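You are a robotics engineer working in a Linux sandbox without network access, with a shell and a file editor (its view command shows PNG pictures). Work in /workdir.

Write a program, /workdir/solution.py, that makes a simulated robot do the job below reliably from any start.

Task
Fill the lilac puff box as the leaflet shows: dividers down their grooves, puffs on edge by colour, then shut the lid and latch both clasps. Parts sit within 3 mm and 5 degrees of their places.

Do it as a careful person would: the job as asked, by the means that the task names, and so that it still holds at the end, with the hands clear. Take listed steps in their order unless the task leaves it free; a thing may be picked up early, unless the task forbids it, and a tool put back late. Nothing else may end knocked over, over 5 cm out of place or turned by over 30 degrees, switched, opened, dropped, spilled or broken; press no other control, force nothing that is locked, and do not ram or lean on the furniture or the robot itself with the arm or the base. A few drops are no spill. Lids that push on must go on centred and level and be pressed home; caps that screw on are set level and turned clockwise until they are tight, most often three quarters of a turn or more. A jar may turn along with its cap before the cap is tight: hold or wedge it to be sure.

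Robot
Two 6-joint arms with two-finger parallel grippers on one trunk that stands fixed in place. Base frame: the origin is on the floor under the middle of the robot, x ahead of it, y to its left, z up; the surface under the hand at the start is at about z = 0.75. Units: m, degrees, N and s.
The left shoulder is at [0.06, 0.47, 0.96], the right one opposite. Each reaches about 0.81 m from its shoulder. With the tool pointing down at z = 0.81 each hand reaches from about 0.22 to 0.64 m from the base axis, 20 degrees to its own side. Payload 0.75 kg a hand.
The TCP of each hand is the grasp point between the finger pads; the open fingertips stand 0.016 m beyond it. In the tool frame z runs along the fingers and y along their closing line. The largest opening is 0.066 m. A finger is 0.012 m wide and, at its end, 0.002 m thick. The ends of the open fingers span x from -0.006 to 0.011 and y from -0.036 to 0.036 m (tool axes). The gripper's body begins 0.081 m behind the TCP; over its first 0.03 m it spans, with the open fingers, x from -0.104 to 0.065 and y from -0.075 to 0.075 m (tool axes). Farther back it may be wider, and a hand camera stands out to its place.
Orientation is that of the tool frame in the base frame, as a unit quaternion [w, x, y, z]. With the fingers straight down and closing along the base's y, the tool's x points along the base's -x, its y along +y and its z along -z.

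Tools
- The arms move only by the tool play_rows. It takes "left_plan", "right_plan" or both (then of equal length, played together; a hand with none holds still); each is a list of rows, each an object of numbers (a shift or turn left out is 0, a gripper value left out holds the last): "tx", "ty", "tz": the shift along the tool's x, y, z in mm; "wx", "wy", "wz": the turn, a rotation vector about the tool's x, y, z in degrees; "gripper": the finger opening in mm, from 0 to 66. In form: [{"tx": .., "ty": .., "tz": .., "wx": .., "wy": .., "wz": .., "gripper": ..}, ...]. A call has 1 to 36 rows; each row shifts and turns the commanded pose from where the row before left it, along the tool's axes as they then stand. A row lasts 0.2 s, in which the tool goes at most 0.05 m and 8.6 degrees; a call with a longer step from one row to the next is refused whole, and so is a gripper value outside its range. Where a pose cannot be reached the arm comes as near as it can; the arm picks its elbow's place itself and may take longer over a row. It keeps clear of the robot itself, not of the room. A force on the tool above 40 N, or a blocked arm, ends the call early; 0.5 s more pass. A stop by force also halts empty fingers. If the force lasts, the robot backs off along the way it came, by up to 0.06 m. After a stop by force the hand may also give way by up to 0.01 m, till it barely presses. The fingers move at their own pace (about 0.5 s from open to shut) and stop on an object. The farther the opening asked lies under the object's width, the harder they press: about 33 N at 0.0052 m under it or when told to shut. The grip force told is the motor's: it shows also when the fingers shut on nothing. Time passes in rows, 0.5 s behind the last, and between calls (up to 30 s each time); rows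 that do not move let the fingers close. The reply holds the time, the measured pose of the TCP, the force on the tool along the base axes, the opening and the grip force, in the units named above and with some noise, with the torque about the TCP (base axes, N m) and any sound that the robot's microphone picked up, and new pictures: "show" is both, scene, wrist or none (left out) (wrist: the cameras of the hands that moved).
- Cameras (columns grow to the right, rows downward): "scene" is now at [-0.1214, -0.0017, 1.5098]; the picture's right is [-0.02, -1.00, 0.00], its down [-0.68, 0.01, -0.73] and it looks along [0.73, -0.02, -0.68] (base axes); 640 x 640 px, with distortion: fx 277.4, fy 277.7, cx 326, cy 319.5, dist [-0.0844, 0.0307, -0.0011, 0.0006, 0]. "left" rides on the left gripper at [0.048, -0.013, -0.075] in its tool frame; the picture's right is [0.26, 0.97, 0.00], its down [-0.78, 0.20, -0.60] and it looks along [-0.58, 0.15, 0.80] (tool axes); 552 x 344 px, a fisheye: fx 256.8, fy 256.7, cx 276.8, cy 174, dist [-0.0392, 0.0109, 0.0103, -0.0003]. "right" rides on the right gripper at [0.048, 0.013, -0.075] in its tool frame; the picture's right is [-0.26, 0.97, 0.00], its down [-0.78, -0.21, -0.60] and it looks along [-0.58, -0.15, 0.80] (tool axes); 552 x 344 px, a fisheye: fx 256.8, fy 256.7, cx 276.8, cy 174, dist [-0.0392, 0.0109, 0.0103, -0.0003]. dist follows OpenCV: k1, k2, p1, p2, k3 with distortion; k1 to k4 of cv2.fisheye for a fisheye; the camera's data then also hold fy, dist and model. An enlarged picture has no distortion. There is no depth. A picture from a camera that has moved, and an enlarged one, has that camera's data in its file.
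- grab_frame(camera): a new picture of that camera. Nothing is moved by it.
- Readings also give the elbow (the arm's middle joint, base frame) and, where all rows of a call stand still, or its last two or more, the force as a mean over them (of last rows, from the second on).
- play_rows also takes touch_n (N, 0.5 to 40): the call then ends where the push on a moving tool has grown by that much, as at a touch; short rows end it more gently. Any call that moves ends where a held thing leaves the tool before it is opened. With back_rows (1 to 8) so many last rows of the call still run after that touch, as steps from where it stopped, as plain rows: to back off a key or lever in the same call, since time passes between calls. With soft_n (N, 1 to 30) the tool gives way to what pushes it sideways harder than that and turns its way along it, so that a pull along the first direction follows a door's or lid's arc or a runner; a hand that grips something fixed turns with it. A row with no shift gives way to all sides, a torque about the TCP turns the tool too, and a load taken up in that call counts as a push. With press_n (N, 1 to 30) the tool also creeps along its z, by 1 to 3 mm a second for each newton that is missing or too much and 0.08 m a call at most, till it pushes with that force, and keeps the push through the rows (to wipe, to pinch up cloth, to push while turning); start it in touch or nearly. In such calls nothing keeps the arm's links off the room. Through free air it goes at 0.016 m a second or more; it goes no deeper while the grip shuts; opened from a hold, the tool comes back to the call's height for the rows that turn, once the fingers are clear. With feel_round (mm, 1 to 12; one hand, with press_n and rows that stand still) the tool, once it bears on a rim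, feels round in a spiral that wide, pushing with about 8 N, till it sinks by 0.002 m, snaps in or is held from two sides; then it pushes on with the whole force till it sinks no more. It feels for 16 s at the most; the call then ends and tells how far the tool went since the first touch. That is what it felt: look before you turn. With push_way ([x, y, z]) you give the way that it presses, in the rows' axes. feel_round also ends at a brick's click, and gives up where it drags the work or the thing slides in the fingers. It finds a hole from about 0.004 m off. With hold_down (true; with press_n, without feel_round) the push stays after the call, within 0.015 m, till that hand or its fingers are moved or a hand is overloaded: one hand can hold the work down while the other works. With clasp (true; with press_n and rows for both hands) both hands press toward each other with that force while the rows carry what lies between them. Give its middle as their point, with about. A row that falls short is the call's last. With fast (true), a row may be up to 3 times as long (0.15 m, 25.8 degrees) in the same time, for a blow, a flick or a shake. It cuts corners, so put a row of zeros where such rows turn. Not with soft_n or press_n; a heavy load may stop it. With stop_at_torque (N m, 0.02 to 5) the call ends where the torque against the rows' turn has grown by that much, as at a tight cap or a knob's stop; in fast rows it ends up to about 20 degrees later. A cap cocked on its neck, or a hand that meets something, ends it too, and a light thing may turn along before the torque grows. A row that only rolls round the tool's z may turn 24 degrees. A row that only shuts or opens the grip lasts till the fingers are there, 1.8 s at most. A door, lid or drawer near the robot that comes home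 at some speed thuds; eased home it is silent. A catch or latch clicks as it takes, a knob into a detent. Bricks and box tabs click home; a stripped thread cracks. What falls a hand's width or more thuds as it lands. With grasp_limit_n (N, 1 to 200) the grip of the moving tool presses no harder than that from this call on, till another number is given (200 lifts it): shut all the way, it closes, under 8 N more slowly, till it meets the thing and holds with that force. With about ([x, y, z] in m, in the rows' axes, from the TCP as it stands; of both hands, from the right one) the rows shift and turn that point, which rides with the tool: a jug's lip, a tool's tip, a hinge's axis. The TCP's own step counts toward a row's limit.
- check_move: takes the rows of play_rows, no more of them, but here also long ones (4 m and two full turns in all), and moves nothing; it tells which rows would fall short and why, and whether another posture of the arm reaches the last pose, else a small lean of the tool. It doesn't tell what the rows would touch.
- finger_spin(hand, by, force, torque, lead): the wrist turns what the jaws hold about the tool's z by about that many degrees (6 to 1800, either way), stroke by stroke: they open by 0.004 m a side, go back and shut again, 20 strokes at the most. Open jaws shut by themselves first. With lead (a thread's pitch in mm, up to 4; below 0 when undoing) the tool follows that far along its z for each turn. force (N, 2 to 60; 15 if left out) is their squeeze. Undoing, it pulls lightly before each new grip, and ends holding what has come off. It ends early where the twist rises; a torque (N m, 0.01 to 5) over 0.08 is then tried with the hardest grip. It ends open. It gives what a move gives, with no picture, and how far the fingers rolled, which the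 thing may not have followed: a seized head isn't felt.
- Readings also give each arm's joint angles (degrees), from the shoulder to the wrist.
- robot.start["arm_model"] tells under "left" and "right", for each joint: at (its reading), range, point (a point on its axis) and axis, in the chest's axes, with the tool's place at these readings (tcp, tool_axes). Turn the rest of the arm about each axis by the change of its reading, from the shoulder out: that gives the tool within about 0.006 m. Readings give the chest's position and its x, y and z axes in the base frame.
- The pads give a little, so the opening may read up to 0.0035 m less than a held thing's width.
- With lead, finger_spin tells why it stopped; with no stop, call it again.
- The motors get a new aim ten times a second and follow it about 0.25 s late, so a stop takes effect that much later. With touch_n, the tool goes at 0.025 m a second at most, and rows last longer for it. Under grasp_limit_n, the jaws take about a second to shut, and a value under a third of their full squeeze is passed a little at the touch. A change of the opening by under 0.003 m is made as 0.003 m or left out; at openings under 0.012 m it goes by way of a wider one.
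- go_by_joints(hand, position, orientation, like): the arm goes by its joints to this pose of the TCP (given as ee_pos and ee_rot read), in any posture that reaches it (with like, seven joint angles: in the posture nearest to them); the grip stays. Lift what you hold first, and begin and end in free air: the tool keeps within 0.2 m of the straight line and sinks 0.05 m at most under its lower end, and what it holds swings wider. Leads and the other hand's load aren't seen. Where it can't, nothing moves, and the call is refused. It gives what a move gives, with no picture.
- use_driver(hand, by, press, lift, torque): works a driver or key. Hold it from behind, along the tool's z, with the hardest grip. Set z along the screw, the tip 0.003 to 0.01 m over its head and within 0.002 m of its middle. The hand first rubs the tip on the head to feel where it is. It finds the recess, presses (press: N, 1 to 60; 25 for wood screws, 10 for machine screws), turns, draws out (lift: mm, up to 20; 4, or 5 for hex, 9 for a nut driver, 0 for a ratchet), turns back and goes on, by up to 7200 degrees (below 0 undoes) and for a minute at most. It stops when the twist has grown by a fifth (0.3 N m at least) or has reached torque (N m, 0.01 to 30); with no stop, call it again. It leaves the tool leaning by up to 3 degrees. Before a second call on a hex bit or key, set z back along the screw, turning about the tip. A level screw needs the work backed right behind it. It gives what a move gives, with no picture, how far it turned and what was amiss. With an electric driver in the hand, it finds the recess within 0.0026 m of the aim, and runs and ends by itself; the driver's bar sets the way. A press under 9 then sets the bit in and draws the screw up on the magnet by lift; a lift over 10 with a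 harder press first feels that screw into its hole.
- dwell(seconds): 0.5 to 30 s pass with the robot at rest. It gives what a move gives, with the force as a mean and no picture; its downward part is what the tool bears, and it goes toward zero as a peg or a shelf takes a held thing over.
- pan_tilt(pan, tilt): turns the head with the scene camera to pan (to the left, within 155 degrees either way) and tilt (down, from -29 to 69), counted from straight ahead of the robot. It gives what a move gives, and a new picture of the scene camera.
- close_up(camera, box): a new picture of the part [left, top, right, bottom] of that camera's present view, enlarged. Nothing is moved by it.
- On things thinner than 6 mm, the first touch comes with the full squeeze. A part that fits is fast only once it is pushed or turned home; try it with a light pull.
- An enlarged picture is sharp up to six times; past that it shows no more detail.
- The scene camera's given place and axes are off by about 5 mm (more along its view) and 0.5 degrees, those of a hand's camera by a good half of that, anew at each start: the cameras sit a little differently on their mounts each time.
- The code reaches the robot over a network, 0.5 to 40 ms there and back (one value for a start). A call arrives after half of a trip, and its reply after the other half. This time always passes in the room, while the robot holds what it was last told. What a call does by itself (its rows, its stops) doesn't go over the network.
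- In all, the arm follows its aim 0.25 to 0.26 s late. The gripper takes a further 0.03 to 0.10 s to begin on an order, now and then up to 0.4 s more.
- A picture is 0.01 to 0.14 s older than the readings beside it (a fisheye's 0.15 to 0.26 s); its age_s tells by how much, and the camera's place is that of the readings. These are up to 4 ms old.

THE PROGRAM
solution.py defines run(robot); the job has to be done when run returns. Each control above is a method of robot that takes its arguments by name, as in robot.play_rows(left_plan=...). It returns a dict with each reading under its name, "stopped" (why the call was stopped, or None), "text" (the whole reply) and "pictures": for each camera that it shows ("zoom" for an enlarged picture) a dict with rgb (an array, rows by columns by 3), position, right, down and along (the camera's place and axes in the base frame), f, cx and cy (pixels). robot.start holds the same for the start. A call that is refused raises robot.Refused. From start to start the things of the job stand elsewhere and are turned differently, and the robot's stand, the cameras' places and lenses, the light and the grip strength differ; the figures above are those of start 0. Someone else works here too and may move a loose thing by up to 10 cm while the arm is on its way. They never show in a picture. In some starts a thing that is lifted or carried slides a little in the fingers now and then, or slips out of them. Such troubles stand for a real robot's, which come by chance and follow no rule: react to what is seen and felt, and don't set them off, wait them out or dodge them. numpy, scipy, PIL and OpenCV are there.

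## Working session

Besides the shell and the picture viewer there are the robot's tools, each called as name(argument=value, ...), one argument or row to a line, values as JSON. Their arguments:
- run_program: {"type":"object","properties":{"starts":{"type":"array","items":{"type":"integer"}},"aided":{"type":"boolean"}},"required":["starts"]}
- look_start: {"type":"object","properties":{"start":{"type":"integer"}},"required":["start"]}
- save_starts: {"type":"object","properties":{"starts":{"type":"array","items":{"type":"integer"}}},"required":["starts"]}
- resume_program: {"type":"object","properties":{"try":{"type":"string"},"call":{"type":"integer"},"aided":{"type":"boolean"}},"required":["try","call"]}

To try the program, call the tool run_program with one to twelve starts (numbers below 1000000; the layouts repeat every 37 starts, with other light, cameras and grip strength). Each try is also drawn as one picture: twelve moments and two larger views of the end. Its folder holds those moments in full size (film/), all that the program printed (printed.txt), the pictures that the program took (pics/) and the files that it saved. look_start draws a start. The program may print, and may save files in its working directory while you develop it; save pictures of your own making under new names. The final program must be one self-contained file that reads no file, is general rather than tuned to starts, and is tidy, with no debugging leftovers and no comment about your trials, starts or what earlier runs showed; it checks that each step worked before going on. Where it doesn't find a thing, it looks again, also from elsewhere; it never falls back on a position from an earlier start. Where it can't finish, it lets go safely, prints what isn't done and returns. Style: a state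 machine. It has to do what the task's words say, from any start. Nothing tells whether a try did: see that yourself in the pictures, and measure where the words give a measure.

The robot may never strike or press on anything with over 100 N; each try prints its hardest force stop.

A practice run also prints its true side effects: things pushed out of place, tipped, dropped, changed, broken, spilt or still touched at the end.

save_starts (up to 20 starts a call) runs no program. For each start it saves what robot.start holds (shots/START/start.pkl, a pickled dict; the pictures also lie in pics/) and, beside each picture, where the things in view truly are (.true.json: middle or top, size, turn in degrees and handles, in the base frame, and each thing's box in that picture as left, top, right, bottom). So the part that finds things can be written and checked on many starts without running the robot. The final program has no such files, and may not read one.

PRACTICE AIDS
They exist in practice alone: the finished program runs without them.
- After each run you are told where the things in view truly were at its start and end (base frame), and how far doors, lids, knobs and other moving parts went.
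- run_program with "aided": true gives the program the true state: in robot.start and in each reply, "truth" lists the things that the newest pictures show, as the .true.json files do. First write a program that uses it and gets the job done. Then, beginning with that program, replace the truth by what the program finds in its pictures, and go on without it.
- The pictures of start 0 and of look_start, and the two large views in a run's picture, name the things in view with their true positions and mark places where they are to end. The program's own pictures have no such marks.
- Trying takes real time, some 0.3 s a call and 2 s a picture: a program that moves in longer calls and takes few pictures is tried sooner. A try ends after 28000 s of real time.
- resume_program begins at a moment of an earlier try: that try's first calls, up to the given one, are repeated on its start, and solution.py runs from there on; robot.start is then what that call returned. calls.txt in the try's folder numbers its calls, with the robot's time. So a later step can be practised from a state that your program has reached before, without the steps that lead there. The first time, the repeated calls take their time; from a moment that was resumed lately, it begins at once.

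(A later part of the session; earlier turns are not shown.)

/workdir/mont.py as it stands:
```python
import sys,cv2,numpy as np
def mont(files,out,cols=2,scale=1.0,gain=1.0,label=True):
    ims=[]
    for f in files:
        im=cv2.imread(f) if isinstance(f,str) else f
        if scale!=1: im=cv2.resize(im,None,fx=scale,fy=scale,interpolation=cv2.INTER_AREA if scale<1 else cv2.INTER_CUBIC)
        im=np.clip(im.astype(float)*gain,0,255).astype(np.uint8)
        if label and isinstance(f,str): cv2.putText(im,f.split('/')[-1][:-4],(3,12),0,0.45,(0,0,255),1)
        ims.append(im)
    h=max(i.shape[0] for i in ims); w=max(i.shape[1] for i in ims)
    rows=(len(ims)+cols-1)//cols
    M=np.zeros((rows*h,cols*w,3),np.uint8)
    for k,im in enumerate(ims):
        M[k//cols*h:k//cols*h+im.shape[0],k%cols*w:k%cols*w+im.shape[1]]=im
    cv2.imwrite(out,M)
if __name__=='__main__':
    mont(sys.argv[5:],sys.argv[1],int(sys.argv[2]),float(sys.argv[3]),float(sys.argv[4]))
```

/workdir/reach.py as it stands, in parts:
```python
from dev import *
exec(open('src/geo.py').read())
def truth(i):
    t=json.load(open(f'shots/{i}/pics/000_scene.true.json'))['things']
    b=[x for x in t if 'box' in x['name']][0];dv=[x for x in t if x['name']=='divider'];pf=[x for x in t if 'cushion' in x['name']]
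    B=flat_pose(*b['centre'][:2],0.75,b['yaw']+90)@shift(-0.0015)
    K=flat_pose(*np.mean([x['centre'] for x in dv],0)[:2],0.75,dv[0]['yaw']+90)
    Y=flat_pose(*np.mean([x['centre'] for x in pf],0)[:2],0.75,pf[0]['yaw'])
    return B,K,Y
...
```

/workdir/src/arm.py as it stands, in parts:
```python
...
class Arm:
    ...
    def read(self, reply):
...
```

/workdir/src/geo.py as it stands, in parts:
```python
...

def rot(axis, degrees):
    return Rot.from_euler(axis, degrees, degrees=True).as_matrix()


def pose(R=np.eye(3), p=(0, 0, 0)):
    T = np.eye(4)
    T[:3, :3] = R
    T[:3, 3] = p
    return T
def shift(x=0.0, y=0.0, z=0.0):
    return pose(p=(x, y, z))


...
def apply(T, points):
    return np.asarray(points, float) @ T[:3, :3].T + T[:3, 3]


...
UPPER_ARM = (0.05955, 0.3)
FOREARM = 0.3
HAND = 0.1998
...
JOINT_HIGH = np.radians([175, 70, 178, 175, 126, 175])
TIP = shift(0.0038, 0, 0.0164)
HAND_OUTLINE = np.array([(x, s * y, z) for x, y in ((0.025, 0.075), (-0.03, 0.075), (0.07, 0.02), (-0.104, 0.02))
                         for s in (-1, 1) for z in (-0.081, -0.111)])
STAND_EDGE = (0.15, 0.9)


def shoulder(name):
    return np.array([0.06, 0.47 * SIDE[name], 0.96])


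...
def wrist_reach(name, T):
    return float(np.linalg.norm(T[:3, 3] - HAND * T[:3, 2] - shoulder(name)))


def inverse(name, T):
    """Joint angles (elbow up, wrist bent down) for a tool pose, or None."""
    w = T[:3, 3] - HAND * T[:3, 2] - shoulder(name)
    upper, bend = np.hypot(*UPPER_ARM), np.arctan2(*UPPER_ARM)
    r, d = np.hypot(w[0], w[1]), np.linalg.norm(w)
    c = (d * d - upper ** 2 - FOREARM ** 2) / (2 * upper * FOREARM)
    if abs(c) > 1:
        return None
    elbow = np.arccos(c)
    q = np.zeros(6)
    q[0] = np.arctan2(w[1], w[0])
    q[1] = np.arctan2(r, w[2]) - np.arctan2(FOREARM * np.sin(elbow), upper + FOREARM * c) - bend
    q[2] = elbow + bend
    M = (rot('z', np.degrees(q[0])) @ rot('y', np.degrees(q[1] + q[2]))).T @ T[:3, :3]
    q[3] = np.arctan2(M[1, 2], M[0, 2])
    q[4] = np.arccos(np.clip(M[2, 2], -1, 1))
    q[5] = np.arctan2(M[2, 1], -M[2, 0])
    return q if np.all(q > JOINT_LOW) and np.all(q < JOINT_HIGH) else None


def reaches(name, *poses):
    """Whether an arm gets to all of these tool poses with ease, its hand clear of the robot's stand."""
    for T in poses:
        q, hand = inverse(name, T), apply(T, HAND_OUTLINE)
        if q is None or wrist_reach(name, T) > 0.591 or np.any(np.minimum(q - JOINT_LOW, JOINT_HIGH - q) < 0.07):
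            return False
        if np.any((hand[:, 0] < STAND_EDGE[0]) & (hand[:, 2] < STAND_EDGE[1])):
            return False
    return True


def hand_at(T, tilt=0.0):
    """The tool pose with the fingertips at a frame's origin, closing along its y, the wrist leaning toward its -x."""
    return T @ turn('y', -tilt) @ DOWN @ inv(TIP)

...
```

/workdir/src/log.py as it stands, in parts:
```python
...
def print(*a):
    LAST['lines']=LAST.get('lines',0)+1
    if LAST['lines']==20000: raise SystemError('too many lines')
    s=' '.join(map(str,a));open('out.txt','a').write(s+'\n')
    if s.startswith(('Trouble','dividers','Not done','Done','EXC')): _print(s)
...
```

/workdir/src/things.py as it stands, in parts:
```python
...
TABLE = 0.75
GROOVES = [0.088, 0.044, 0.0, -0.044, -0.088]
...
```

View /workdir/v/a.png

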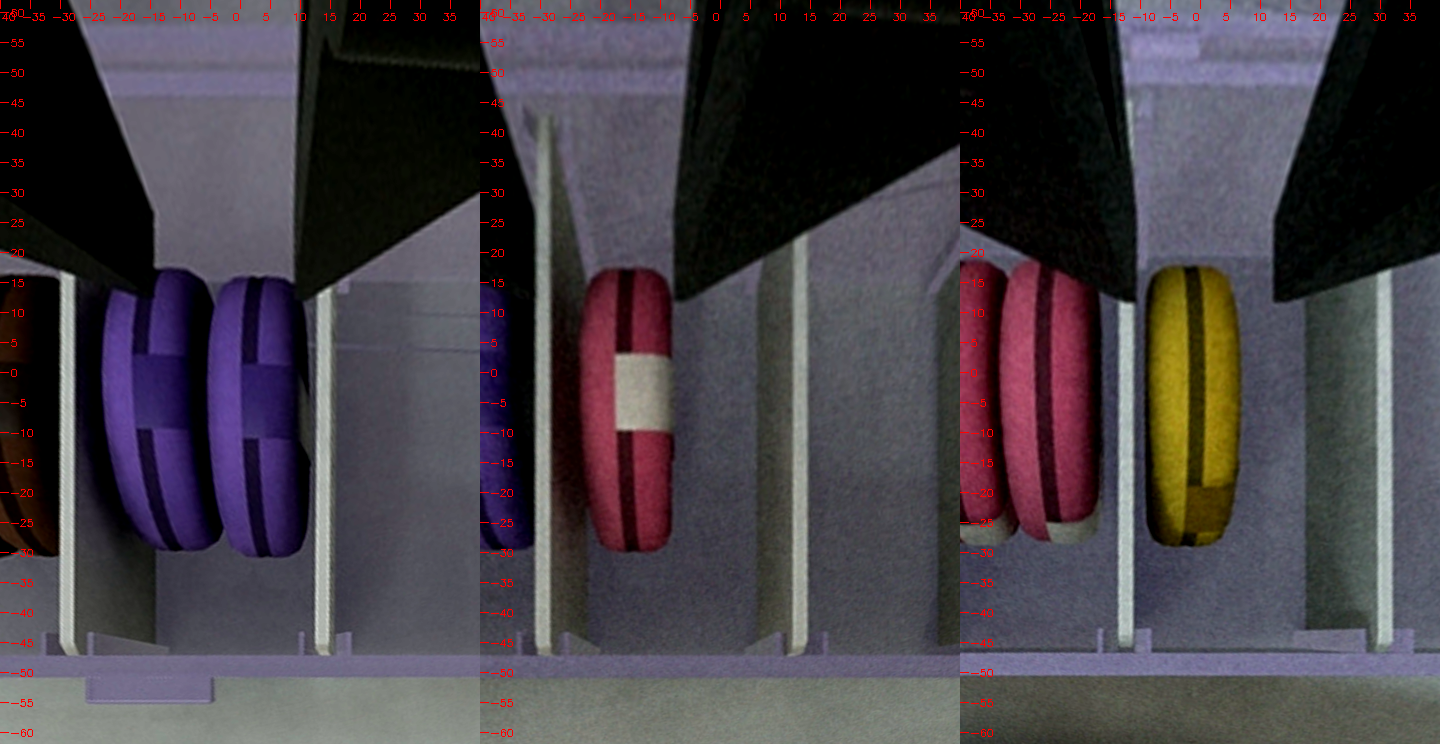

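```bash
cd /workdir && python mont.py v/a.png 3 0.85 1 runs/027_start1/d092.jpg runs/027_start1/d093.jpg runs/027_start1/d095.jpg runs/027_start1/d113.jpg runs/027_start10/d083.jpg runs/027_start10/d088.jpg; sed -n 205,226p runs/027_start1/out.txt | cut -c1-170;  head -c 60000 runs/027_start10/out.txt | sed -n 128,200p | cut -c1-170
```

```text
  87    spot purple puff s 0.75 n 58 [ 1.5 -0.4  0.1] [0.5 0.  0.3]
RESULT left 2 [ 0.9 -0.1  5.1] [-0.2 -0.   0.2] (2, '[ 1.5 -0.4  0.1] [0.5 0.  0.3]')
STATE fetch_puff call 313 t 456 goal 2
  88 r tray ok  s 0.72 n 93 moved [0. 0. 0.] [ 0. -0.  0.] tip [ 71.5  27.6 120.5] [-0.6 -6.2 -0.5]
  89 r tray ok  s 0.59 n 57 moved [0. 0. 0.] [-0. -0. -0.] tip [79.8 25.2 77.8] [ 0.  -6.2  0.2]
  89    spot purple puff s 0.91 n 69 [-5.6  1.5 -0.6] [ 0.7  0.  -0. ]
STATE hand_over call 326 t 476 goal 3
  90    held ok s 0.91 n 68 by [-2.4 -0.8  0.3] [ 1.2 -0.  -0.6] at [   3.9 -282.5  107.2] [ 1.5 -6.3  1.1]
  91    spot purple puff s 0.78 n 60 [2.2 4.1 2.6] [ 1.2 -0.   3.7]
  92    spot purple puff s 0.74 n 56 [ 0.2 -0.5  0.2] [-0.3 -0.   0. ]
STATE seat_puff call 339 t 500 goal 3
  93 l box ok  s 0.82 n 106 moved [ 0. -0.  0.] [-0. -0.  0.] tip [  0.8  61.3 120.3] [ 0.5 -0.2  0.4]
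  93    held NO s 0.43 n 32 by [0. 0. 0.] [0. 0. 0.] at [ -0.9  61.4 102.9] [ 0.3 -0.   0.3]
    ribbon -7.554484351157242
STATE drop_puff call 343 t 507 goal 3
  94 l box ok  s 0.74 n 70 moved [ 0. -0.  0.] [-0. -0.  0.] tip [ 1.7 57.8 79.3] [-0.1 -4.   0.1]
  94    held NO s 0.55 n 41 by [0. 0. 0.] [0. 0. 0.] at [ 1.2 57.8 61.7] [-0.2 -0.1  0. ]
  95 l box ok  s 0.79 n 54 moved [-0.  0.  0.] [ 0.  0. -0.] tip [-0.2 58.  56.2] [ 0.7 -3.7  0.1]
  95    held NO s 0.56 n 42 by [0. 0. 0.] [0. 0. 0.] at [-0.7 58.2 38.7] [0.5 0.1 0.1]
  96 l box ok  s 0.78 n 54 moved [ 0. -0.  0.] [-0. -0.  0.] tip [ 1.1 56.4 56.6] [-0.2 -4.  -0.1]
  96    held ok s 0.63 n 47 by [ 1.2  0.1 -2.2] [-0.1  0.   0.4] at [ 1.8 56.5 36.9] [-0.3 -0.1  0.2]
  97 l box ok  s 0.82 n 58 moved [0. 0. 0.] [0. 0. 0.] tip [-0.4 56.3 56.8] [ 0.2 -3.9 -0.4]
  56 r tray ok {'wide': True} s 0.85 n 212 moved [ 0. -0.  0.] [-0.  0.  0.] tip [  0.    3.5 221.6] [ 0.9 -8.4  0.1]
    colours ['pink', 'green', 'purple', 'blue', 'brown', 'yellow', 'green', 'pink', 'blue', 'purple', 'yellow', 'brown'] [0.03 0.07 0.07 0.1  0.02 0.08 0.12 0.08 0.11 0.0
  57 r tray ok  s 0.77 n 116 moved [ 0. -0.  0.] [ 0. -0. -0.] tip [ -1.9  79.1 122.6] [ 0.2 -7.7  0.6]
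  58 r tray ok  s 0.82 n 84 moved [-0.  0. -0.] [-0. -0.  0.] tip [-1.2 77.5 77.5] [-0.4 -6.3 -0.1]
  58    spot brown puff s 0.88 n 68 [-3.6  0.1  0. ] [-0.4 -0.  -0.2]
STATE hand_over call 188 t 263 goal 0
  59    held ok s 0.79 n 60 by [-0.8  0.3  0. ] [-0.2 -0.   0.2] at [ -55.5 -308.9  106.9] [ 1.1 -6.5 21.8]
  60    spot brown puff s 0.59 n 45 [4.3 3.  3.9] [ 0.3 -0.   7.9]
  61    spot brown puff s 0.43 n 33 False
Trouble: the offered puff does not show
STATE survey call 199 t 280 goal 0
  survey box [468.8  -1.5 750. ] [  0.    0.  -11.2]
  survey rack [417.9 281.7 750. ] [ 0.   0.  -6.4]
  survey tray [ 394.5 -349.7  750. ] [ 0.   0.  10.4]
STATE hand_over call 203 t 293 goal 0
  62    held ok s 0.88 n 67 by [-1.   0.5 -1.1] [ 1.7 -0.   0.1] at [-112.8 -580.7  236.7] [ 1.9 -0.2 11.1]
  63    spot brown puff s 0.55 n 42 [4.6 3.4 6.3] [ 2.4 -0.   7.5]
  64    spot brown puff s 0.37 n 28 False
Trouble: the offered puff does not show
STATE survey call 213 t 315 goal 0
  survey box [469.1  -1.5 750. ] [  0.    0.  -11.2]
  survey rack [417.9 281.7 750. ] [ 0.   0.  -6.4]
  survey tray [ 394.5 -349.7  750. ] [ 0.   0.  10.4]
STATE hand_over call 217 t 328 goal 0
  65    held ok s 0.83 n 63 by [-2.3  0.1 -2. ] [ 0.4 -0.   0.2] at [-117.  -582.6  231.1] [ 2.4 -0.  11.3]
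  66    spot brown puff s 0.49 n 38 [ 5.8  3.2 -1.6] [-0.7 -0.   8.6]
  67    spot brown puff s 0.59 n 45 [-1.4 -0.8  2.9] [-2.7 -0.   4.1]
STATE seat_puff call 229 t 357 goal 0
  68 l box ok {'wide': True} s 0.93 n 155 moved [ 0. -0. -0.] [-0. -0. -0.] tip [-69.   19.4 218.1] [-0.2 -8.8  0.4]
  69 l box ok  s 0.91 n 84 moved [0. 0. 0.] [-0. -0. -0.] tip [  6.3 121.4 123.5] [-0.2  0.7  0.2]
  69    held NO s 0.42 n 32 by [0. 0. 0.] [0. 0. 0.] at [  6.5 121.3 105.4] [-0.2  0.5  0.2]
    ribbon -48.64469278447835
STATE drop_puff call 235 t 366 goal 0
  70 l box ok  s 0.62 n 45 moved [ 0. -0.  0.] [-0. -0.  0.] tip [ -4.1 116.8  80.8] [-0.2 -8.1 -0.2]
  70    held NO s 0.43 n 33 by [0. 0. 0.] [0. 0. 0.] at [ -1.2 116.7  63. ] [-0.1 -0.7 -0.3]
  71 l box ok  s 0.59 n 30 moved [0. 0. 0.] [ 0. -0.  0.] tip [ -3.1 119.2  56. ] [ 0.3 -7.5  0. ]
  71    held NO s 0.43 n 33 by [0. 0. 0.] [0. 0. 0.] at [ -0.4 119.3  38.1] [ 0.4 -0.1  0. ]
STATE check_puffs call 241 t 372 goal 0
  72 l box ok  s 0.78 n 72 moved [-0. -0.  0.] [-0. -0.  0.] tip [ -1.8 118.5  89.6] [ 0.  -8.2  0.3]
  72    spot brown puff s 0.42 n 32 False
  72    spot brown puff s 0.32 n 25 False
  72    spot brown puff s 0.74 n 57 [ 4.9  0.6 -0.6] [ 0.7  0.  -1.3]
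RESULT left 0 [-0.4  0.5  7.1] [ 0.4 -0.1  0. ] (0, '[15.9  0.6 -0.6] [ 0.7  0.  -1.3]')
STATE lift_misplaced call 244 t 376 goal 0
CORRECT 0 [15.9  0.6 -0.6] [ 0.7  0.  -1.3]
  73 l box ok  s 0.79 n 45 moved [0. 0. 0.] [-0. -0. -0.] tip [ 16.5 117.7  63.2] [-0.1 -0.   0.1]
    down [17.  -1.5 19.5] [-0.1 -0.1  0.2]
STATE drop_puff call 252 t 388 goal 0
  74 l box ok  s 0.84 n 56 moved [0. 0. 0.] [-0.  0.  0.] tip [ 16.9 116.6  62.9] [0.  0.2 0.2]
  74    held ok s 0.72 n 55 by [ 0.   0.9 -2. ] [ 1.7  0.  -0.5] at [ 16.9 117.6  41.7] [ 1.9  0.1 -0.6]
  75 l box ok  s 0.71 n 36 moved [ 0. -0.  0.] [-0.  0. -0.] tip [ -0.9 118.7  58.1] [-2.2  1.   0.7]
  75    held ok s 0.78 n 59 by [-0.1  0.   0.2] [ 0.1 -0.   0.2] at [ -1.3 118.8  37.1] [-0.2  0.8  0.2]
  76 l box ok  s 0.78 n 40 moved [-0.  0.  0.] [-0.  0.  0.] tip [ -0.4 118.1  57.1] [-1.3  0.5  0.6]
  76    held ok s 0.79 n 60 by [ 0.2  0.1 -0.6] [-0.   0.   0.4] at [ -0.5 118.7  35.5] [0.7 0.3 0.5]
STATE check_puffs call 261 t 396 goal 0
  77 l box ok  s 0.86 n 60 moved [-0. -0. -0.] [-0. -0. -0.] tip [ -1.1 118.5  88.1] [-1.7  0.4  0.7]
  77    spot brown puff s 0.80 n 61 [-0.5 -0.3 -0.8] [0.5 0.  0.2]
RESULT left 0 [-0.5 -0.1  4.5] [0.7 0.3 0.5] (0, '[-0.5 -0.3 -0.8] [0.5 0.  0.2]')
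STATE fetch_puff call 264 t 399 goal 0
  78 r tray ok  s 0.72 n 85 moved [ 0. -0.  0.] [-0.  0. -0.] tip [ 78.2 -81.8 120.5] [ 0.3 -5.6 -0.3]
  79 r tray ok  s 0.67 n 64 moved [-0. -0.  0.] [ 0. -0.  0.] tip [ 77.8 -78.   79.9] [ 0.  -6.7 -0.1]
  79    spot brown puff s 0.91 n 70 [-2.7  0.3 -1.6] [ 0.7  0.  -0.4]
STATE hand_over call 273 t 413 goal 1
  80    held ok s 0.89 n 68 by [-0.6 -0.5 -0.1] [ 0.2  0.  -0.2] at [  79.  -422.2  104.5] [ 1.  -6.8 21.8]
  81    spot brown puff s 0.57 n 44 [ 3.  10.5  4. ] [ 3.7 -0.   9.9]
  82    spot brown puff s 0.50 n 38 [1.1 0.4 1.4] [2.8 0.  0.9]
STATE seat_puff call 286 t 440 goal 1
  83 l box ok  s 0.78 n 91 moved [0. 0. 0.] [0. 0. 0.] tip [ -1.5  99.5 123.7] [0.1 0.2 0.3]
  83    held ok s 0.63 n 47 by [-0.6  0.3 14. ] [ 6.6  0.  -0.3] at [ -2.5  99.8 119. ] [ 6.6  0.3 -0.2]
    ribbon -41.89712923400127
STATE drop_puff call 290 t 447 goal 1
  84 l box ok  s 0.66 n 45 moved [-0. -0. -0.] [ 0.  0. -0.] tip [ -1.3 102.7  67.5] [ -6.4 -14.5  -0. ]
  84    held NO s 0.47 n 35 by [0. 0. 0.] [0. 0. 0.] at [ -1.1 102.4  62.7] [ 0.1 -0.1  0.3]
```

View /workdir/v/a.png

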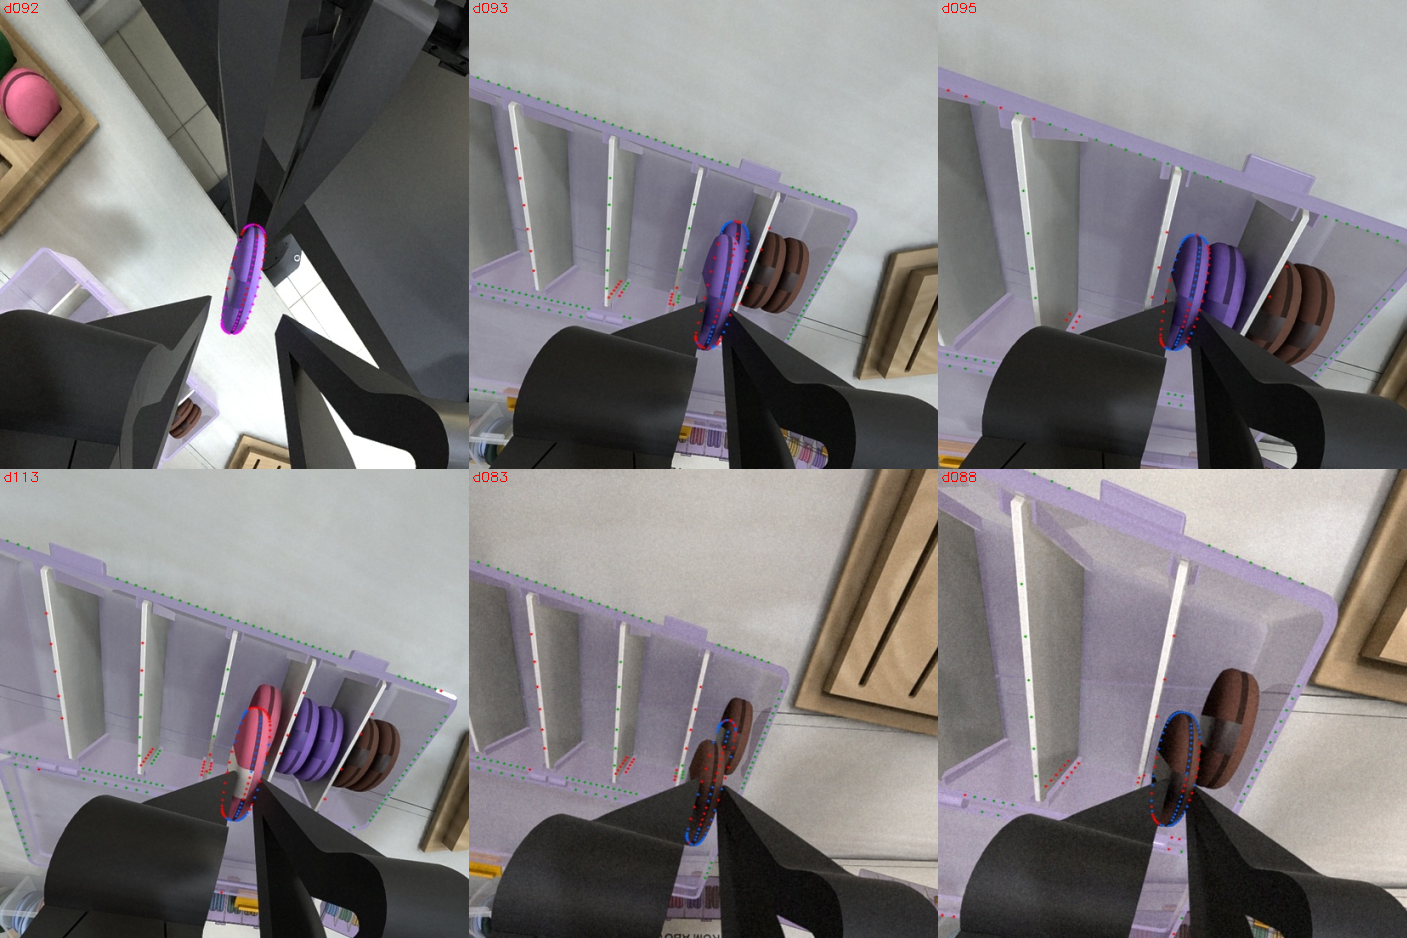

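```bash
cd /workdir && mkdir -p old/src_027 && cp src/*.py old/src_027/ && python - <<'E'
import re
def sub(f,a,b,n=1):
    s=open(f).read();assert s.count(a)>=1,(f,a);open(f,'w').write(s.replace(a,b) if n==0 else s.replace(a,b,n))
g='src/geo.py'
sub(g,'''def rot(axis, degrees):
    return Rot.from_euler(axis, degrees, degrees=True).as_matrix()
''','''def rot(axis, degrees):
    i, j = {'x': (1, 2), 'y': (2, 0), 'z': (0, 1)}[axis]
    R = np.eye(3)
    R[i, i] = R[j, j] = np.cos(np.radians(degrees))
    R[j, i] = np.sin(np.radians(degrees))
    R[i, j] = -R[j, i]
    return R
''')
sub(g,'''TIP = shift(''','''EASY_LOW = np.radians([-171, -100, 6, -110, 18, -171])
EASY_HIGH = np.radians([171, 66, 174, 110, 122, 171])
TIP = shift(''')
sub(g,"STAND_EDGE = (0.15, 0.9)\n","")
s=open(g).read()
a=s.index('def inverse(');b=s.index('def hand_at(')
s=s[:a]+'''def inverse(name, T):
    """Joint angles (elbow up, wrist bent down) for a tool pose, whatever their limits."""
    w = T[:3, 3] - HAND * T[:3, 2] - shoulder(name)
    upper, bend = np.hypot(*UPPER_ARM), np.arctan2(*UPPER_ARM)
    c = np.clip((w @ w - upper ** 2 - FOREARM ** 2) / (2 * upper * FOREARM), -1, 1)
    elbow = np.arccos(c)
    q = np.zeros(6)
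    q[0] = np.arctan2(w[1], w[0])
    q[1] = np.arctan2(np.hypot(w[0], w[1]), w[2]) - np.arctan2(FOREARM * np.sin(elbow), upper + FOREARM * c) - bend
    q[2] = elbow + bend
    M = (rot('z', np.degrees(q[0])) @ rot('y', np.degrees(q[1] + q[2]))).T @ T[:3, :3]
    q[3] = np.arctan2(M[1, 2], M[0, 2])
    q[4] = np.arccos(np.clip(M[2, 2], -1, 1))
    q[5] = np.arctan2(M[2, 1], -M[2, 0])
    return q


def strain(name, *poses):
    """How far the worst of these tool poses lies beyond an arm's easy reach, or too near the robot's own body."""
    worst = 0.0
    for T in poses:
        q, hand = inverse(name, T), apply(T, HAND_OUTLINE)
        trunk = np.minimum(0.16 - hand[:, 0], 0.93 - hand[:, 2])
        base = np.minimum(0.1 - np.linalg.norm(hand[:, :2] - shoulder(name)[:2], axis=1), 1.0 - hand[:, 2])
        joints = np.maximum(EASY_LOW - q, q - EASY_HIGH)
        worst = max(worst, wrist_reach(name, T) - 0.588, trunk.max(), base.max(), 0.1 * joints.max())
    return worst


'''+s[b:]
open(g,'w').write(s)
E
cat > t30.py <<'E'
exec(open('reach.py').read().split("if __name__")[0])
for f in('track','things'):exec(open(f'src/{f}.py').read())
def raised(T,h): return shift(z=TABLE+h-T[2,3])@T
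def eff(n,tilt,*F): return abs(tilt-12)+3000*strain(n,*[hand_at(raised(T,h),tilt) for T in F for h in (0.04,0.125)])
def grip(n,S,G): return min((eff(n,t,S@shift(-b),G@shift(-b))+400*b,t,b) for t in range(0,45,4) for b in (0,0.01,0.02))
for i in range(37):
    B,K,Y=truth(i);B=B@shift(0.0036);G=[B@shift(0,y) for y in GROOVES];o=''
    for k in range(4,1,-1):
        S=K@shift(0,0.076-0.038*k)
        d=grip('left',S,G[k]);r=min(((grip('left',S,G[j])[0]+grip('right',G[j],G[k])[0],j,grip('left',S,G[j])[1:],grip('right',G[j],G[k])[1:]) for j in range(k)))
        o+=' | %3.0f t%2d b%2d'%(d[0],d[1],d[2]*1000)+(' R %3.0f j%d %s %s'%r if d[0]>25 else '')
    print(i,o)
E
python t30.py
```

```text
0  |   4 t12 b10 |   0 t12 b 0 |   0 t12 b 0
1  |  28 t40 b 0 R  16 j3 (20, 0) (20, 0) |   8 t20 b 0 |   0 t12 b 0
2  |   0 t12 b 0 |   0 t12 b 0 |   0 t12 b 0
3  |   8 t20 b 0 |   0 t12 b 0 |   0 t12 b 0
4  |   0 t12 b 0 |   0 t12 b 0 |   0 t12 b 0
5  |   8 t20 b 0 |   0 t12 b 0 |   0 t12 b 0
6  | 113 t44 b20 R   0 j1 (12, 0) (12, 0) |  24 t36 b 0 |   0 t12 b 0
7  |  55 t44 b20 R   0 j1 (12, 0) (12, 0) |  24 t32 b10 |   8 t20 b 0
8  |  22 t16 b10 |   0 t12 b 0 |   0 t12 b 0
9  | 301 t36 b 0 R   8 j1 (12, 0) (20, 0) | 171 t36 b10 R   8 j1 (12, 0) (20, 0) |  54 t28 b10 R   8 j1 (12, 0) (20, 0)
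10  |  43 t44 b20 R  24 j3 (32, 0.01) (12, 0) |  24 t32 b10 |  12 t20 b10
11  |   4 t16 b 0 |   0 t12 b 0 |   0 t12 b 0
12  |   0 t12 b 0 |   0 t12 b 0 |   0 t12 b 0
13  |   0 t12 b 0 |   0 t12 b 0 |   0 t12 b 0
14  |  32 t44 b 0 R  36 j3 (20, 0) (40, 0) |   8 t20 b 0 |   0 t12 b 0
15  |   0 t12 b 0 |   0 t12 b 0 |   0 t12 b 0
16  |   0 t12 b 0 |   0 t12 b 0 |   0 t12 b 0
17  |   8 t16 b10 |   0 t12 b 0 |   0 t12 b 0
18  |  27 t12 b 0 R   0 j2 (12, 0) (12, 0) |   0 t12 b 0 |   0 t12 b 0
19  |   0 t12 b 0 |   0 t12 b 0 |   0 t12 b 0
20  |   4 t12 b10 |   0 t12 b 0 |   0 t12 b 0
21  |   0 t12 b 0 |   0 t12 b 0 |   0 t12 b 0
22  |   0 t12 b 0 |   0 t12 b 0 |   0 t12 b 0
23  |   8 t20 b 0 |   0 t12 b 0 |   0 t12 b 0
24  |   0 t12 b 0 |   0 t12 b 0 |   0 t12 b 0
25  |  10 t20 b 0 |   0 t12 b 0 |   0 t12 b 0
26  | 212 t44 b 0 R   0 j0 (12, 0) (12, 0) |  81 t44 b 0 R   0 j0 (12, 0) (12, 0) |   0 t12 b 0
27  | 214 t44 b 0 R  28 j1 (12, 0) (36, 0.01) |  88 t40 b10 R  28 j1 (12, 0) (36, 0.01) |   8 t16 b10
28  | 259 t32 b 0 R  16 j1 (12, 0) (28, 0) | 129 t32 b10 R  16 j1 (12, 0) (28, 0) |  19 t20 b20
29  |   0 t12 b 0 |   0 t12 b 0 |   0 t12 b 0
30  | 145 t44 b20 R   0 j2 (12, 0) (12, 0) |  28 t40 b 0 R   0 j2 (12, 0) (12, 0) |   0 t12 b 0
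31  |   4 t12 b10 |   0 t12 b 0 |   0 t12 b 0
32  |   0 t12 b 0 |   0 t12 b 0 |   0 t12 b 0
33  |   1 t12 b 0 |   0 t12 b 0 |   0 t12 b 0
34  |   0 t12 b 0 |   0 t12 b 0 |   0 t12 b 0
35  | 198 t32 b20 R   0 j1 (12, 0) (12, 0) |  98 t28 b10 R   0 j1 (12, 0) (12, 0) |  18 t20 b10
36  |   0 t12 b 0 |   0 t12 b 0 |   0 t12 b 0
```

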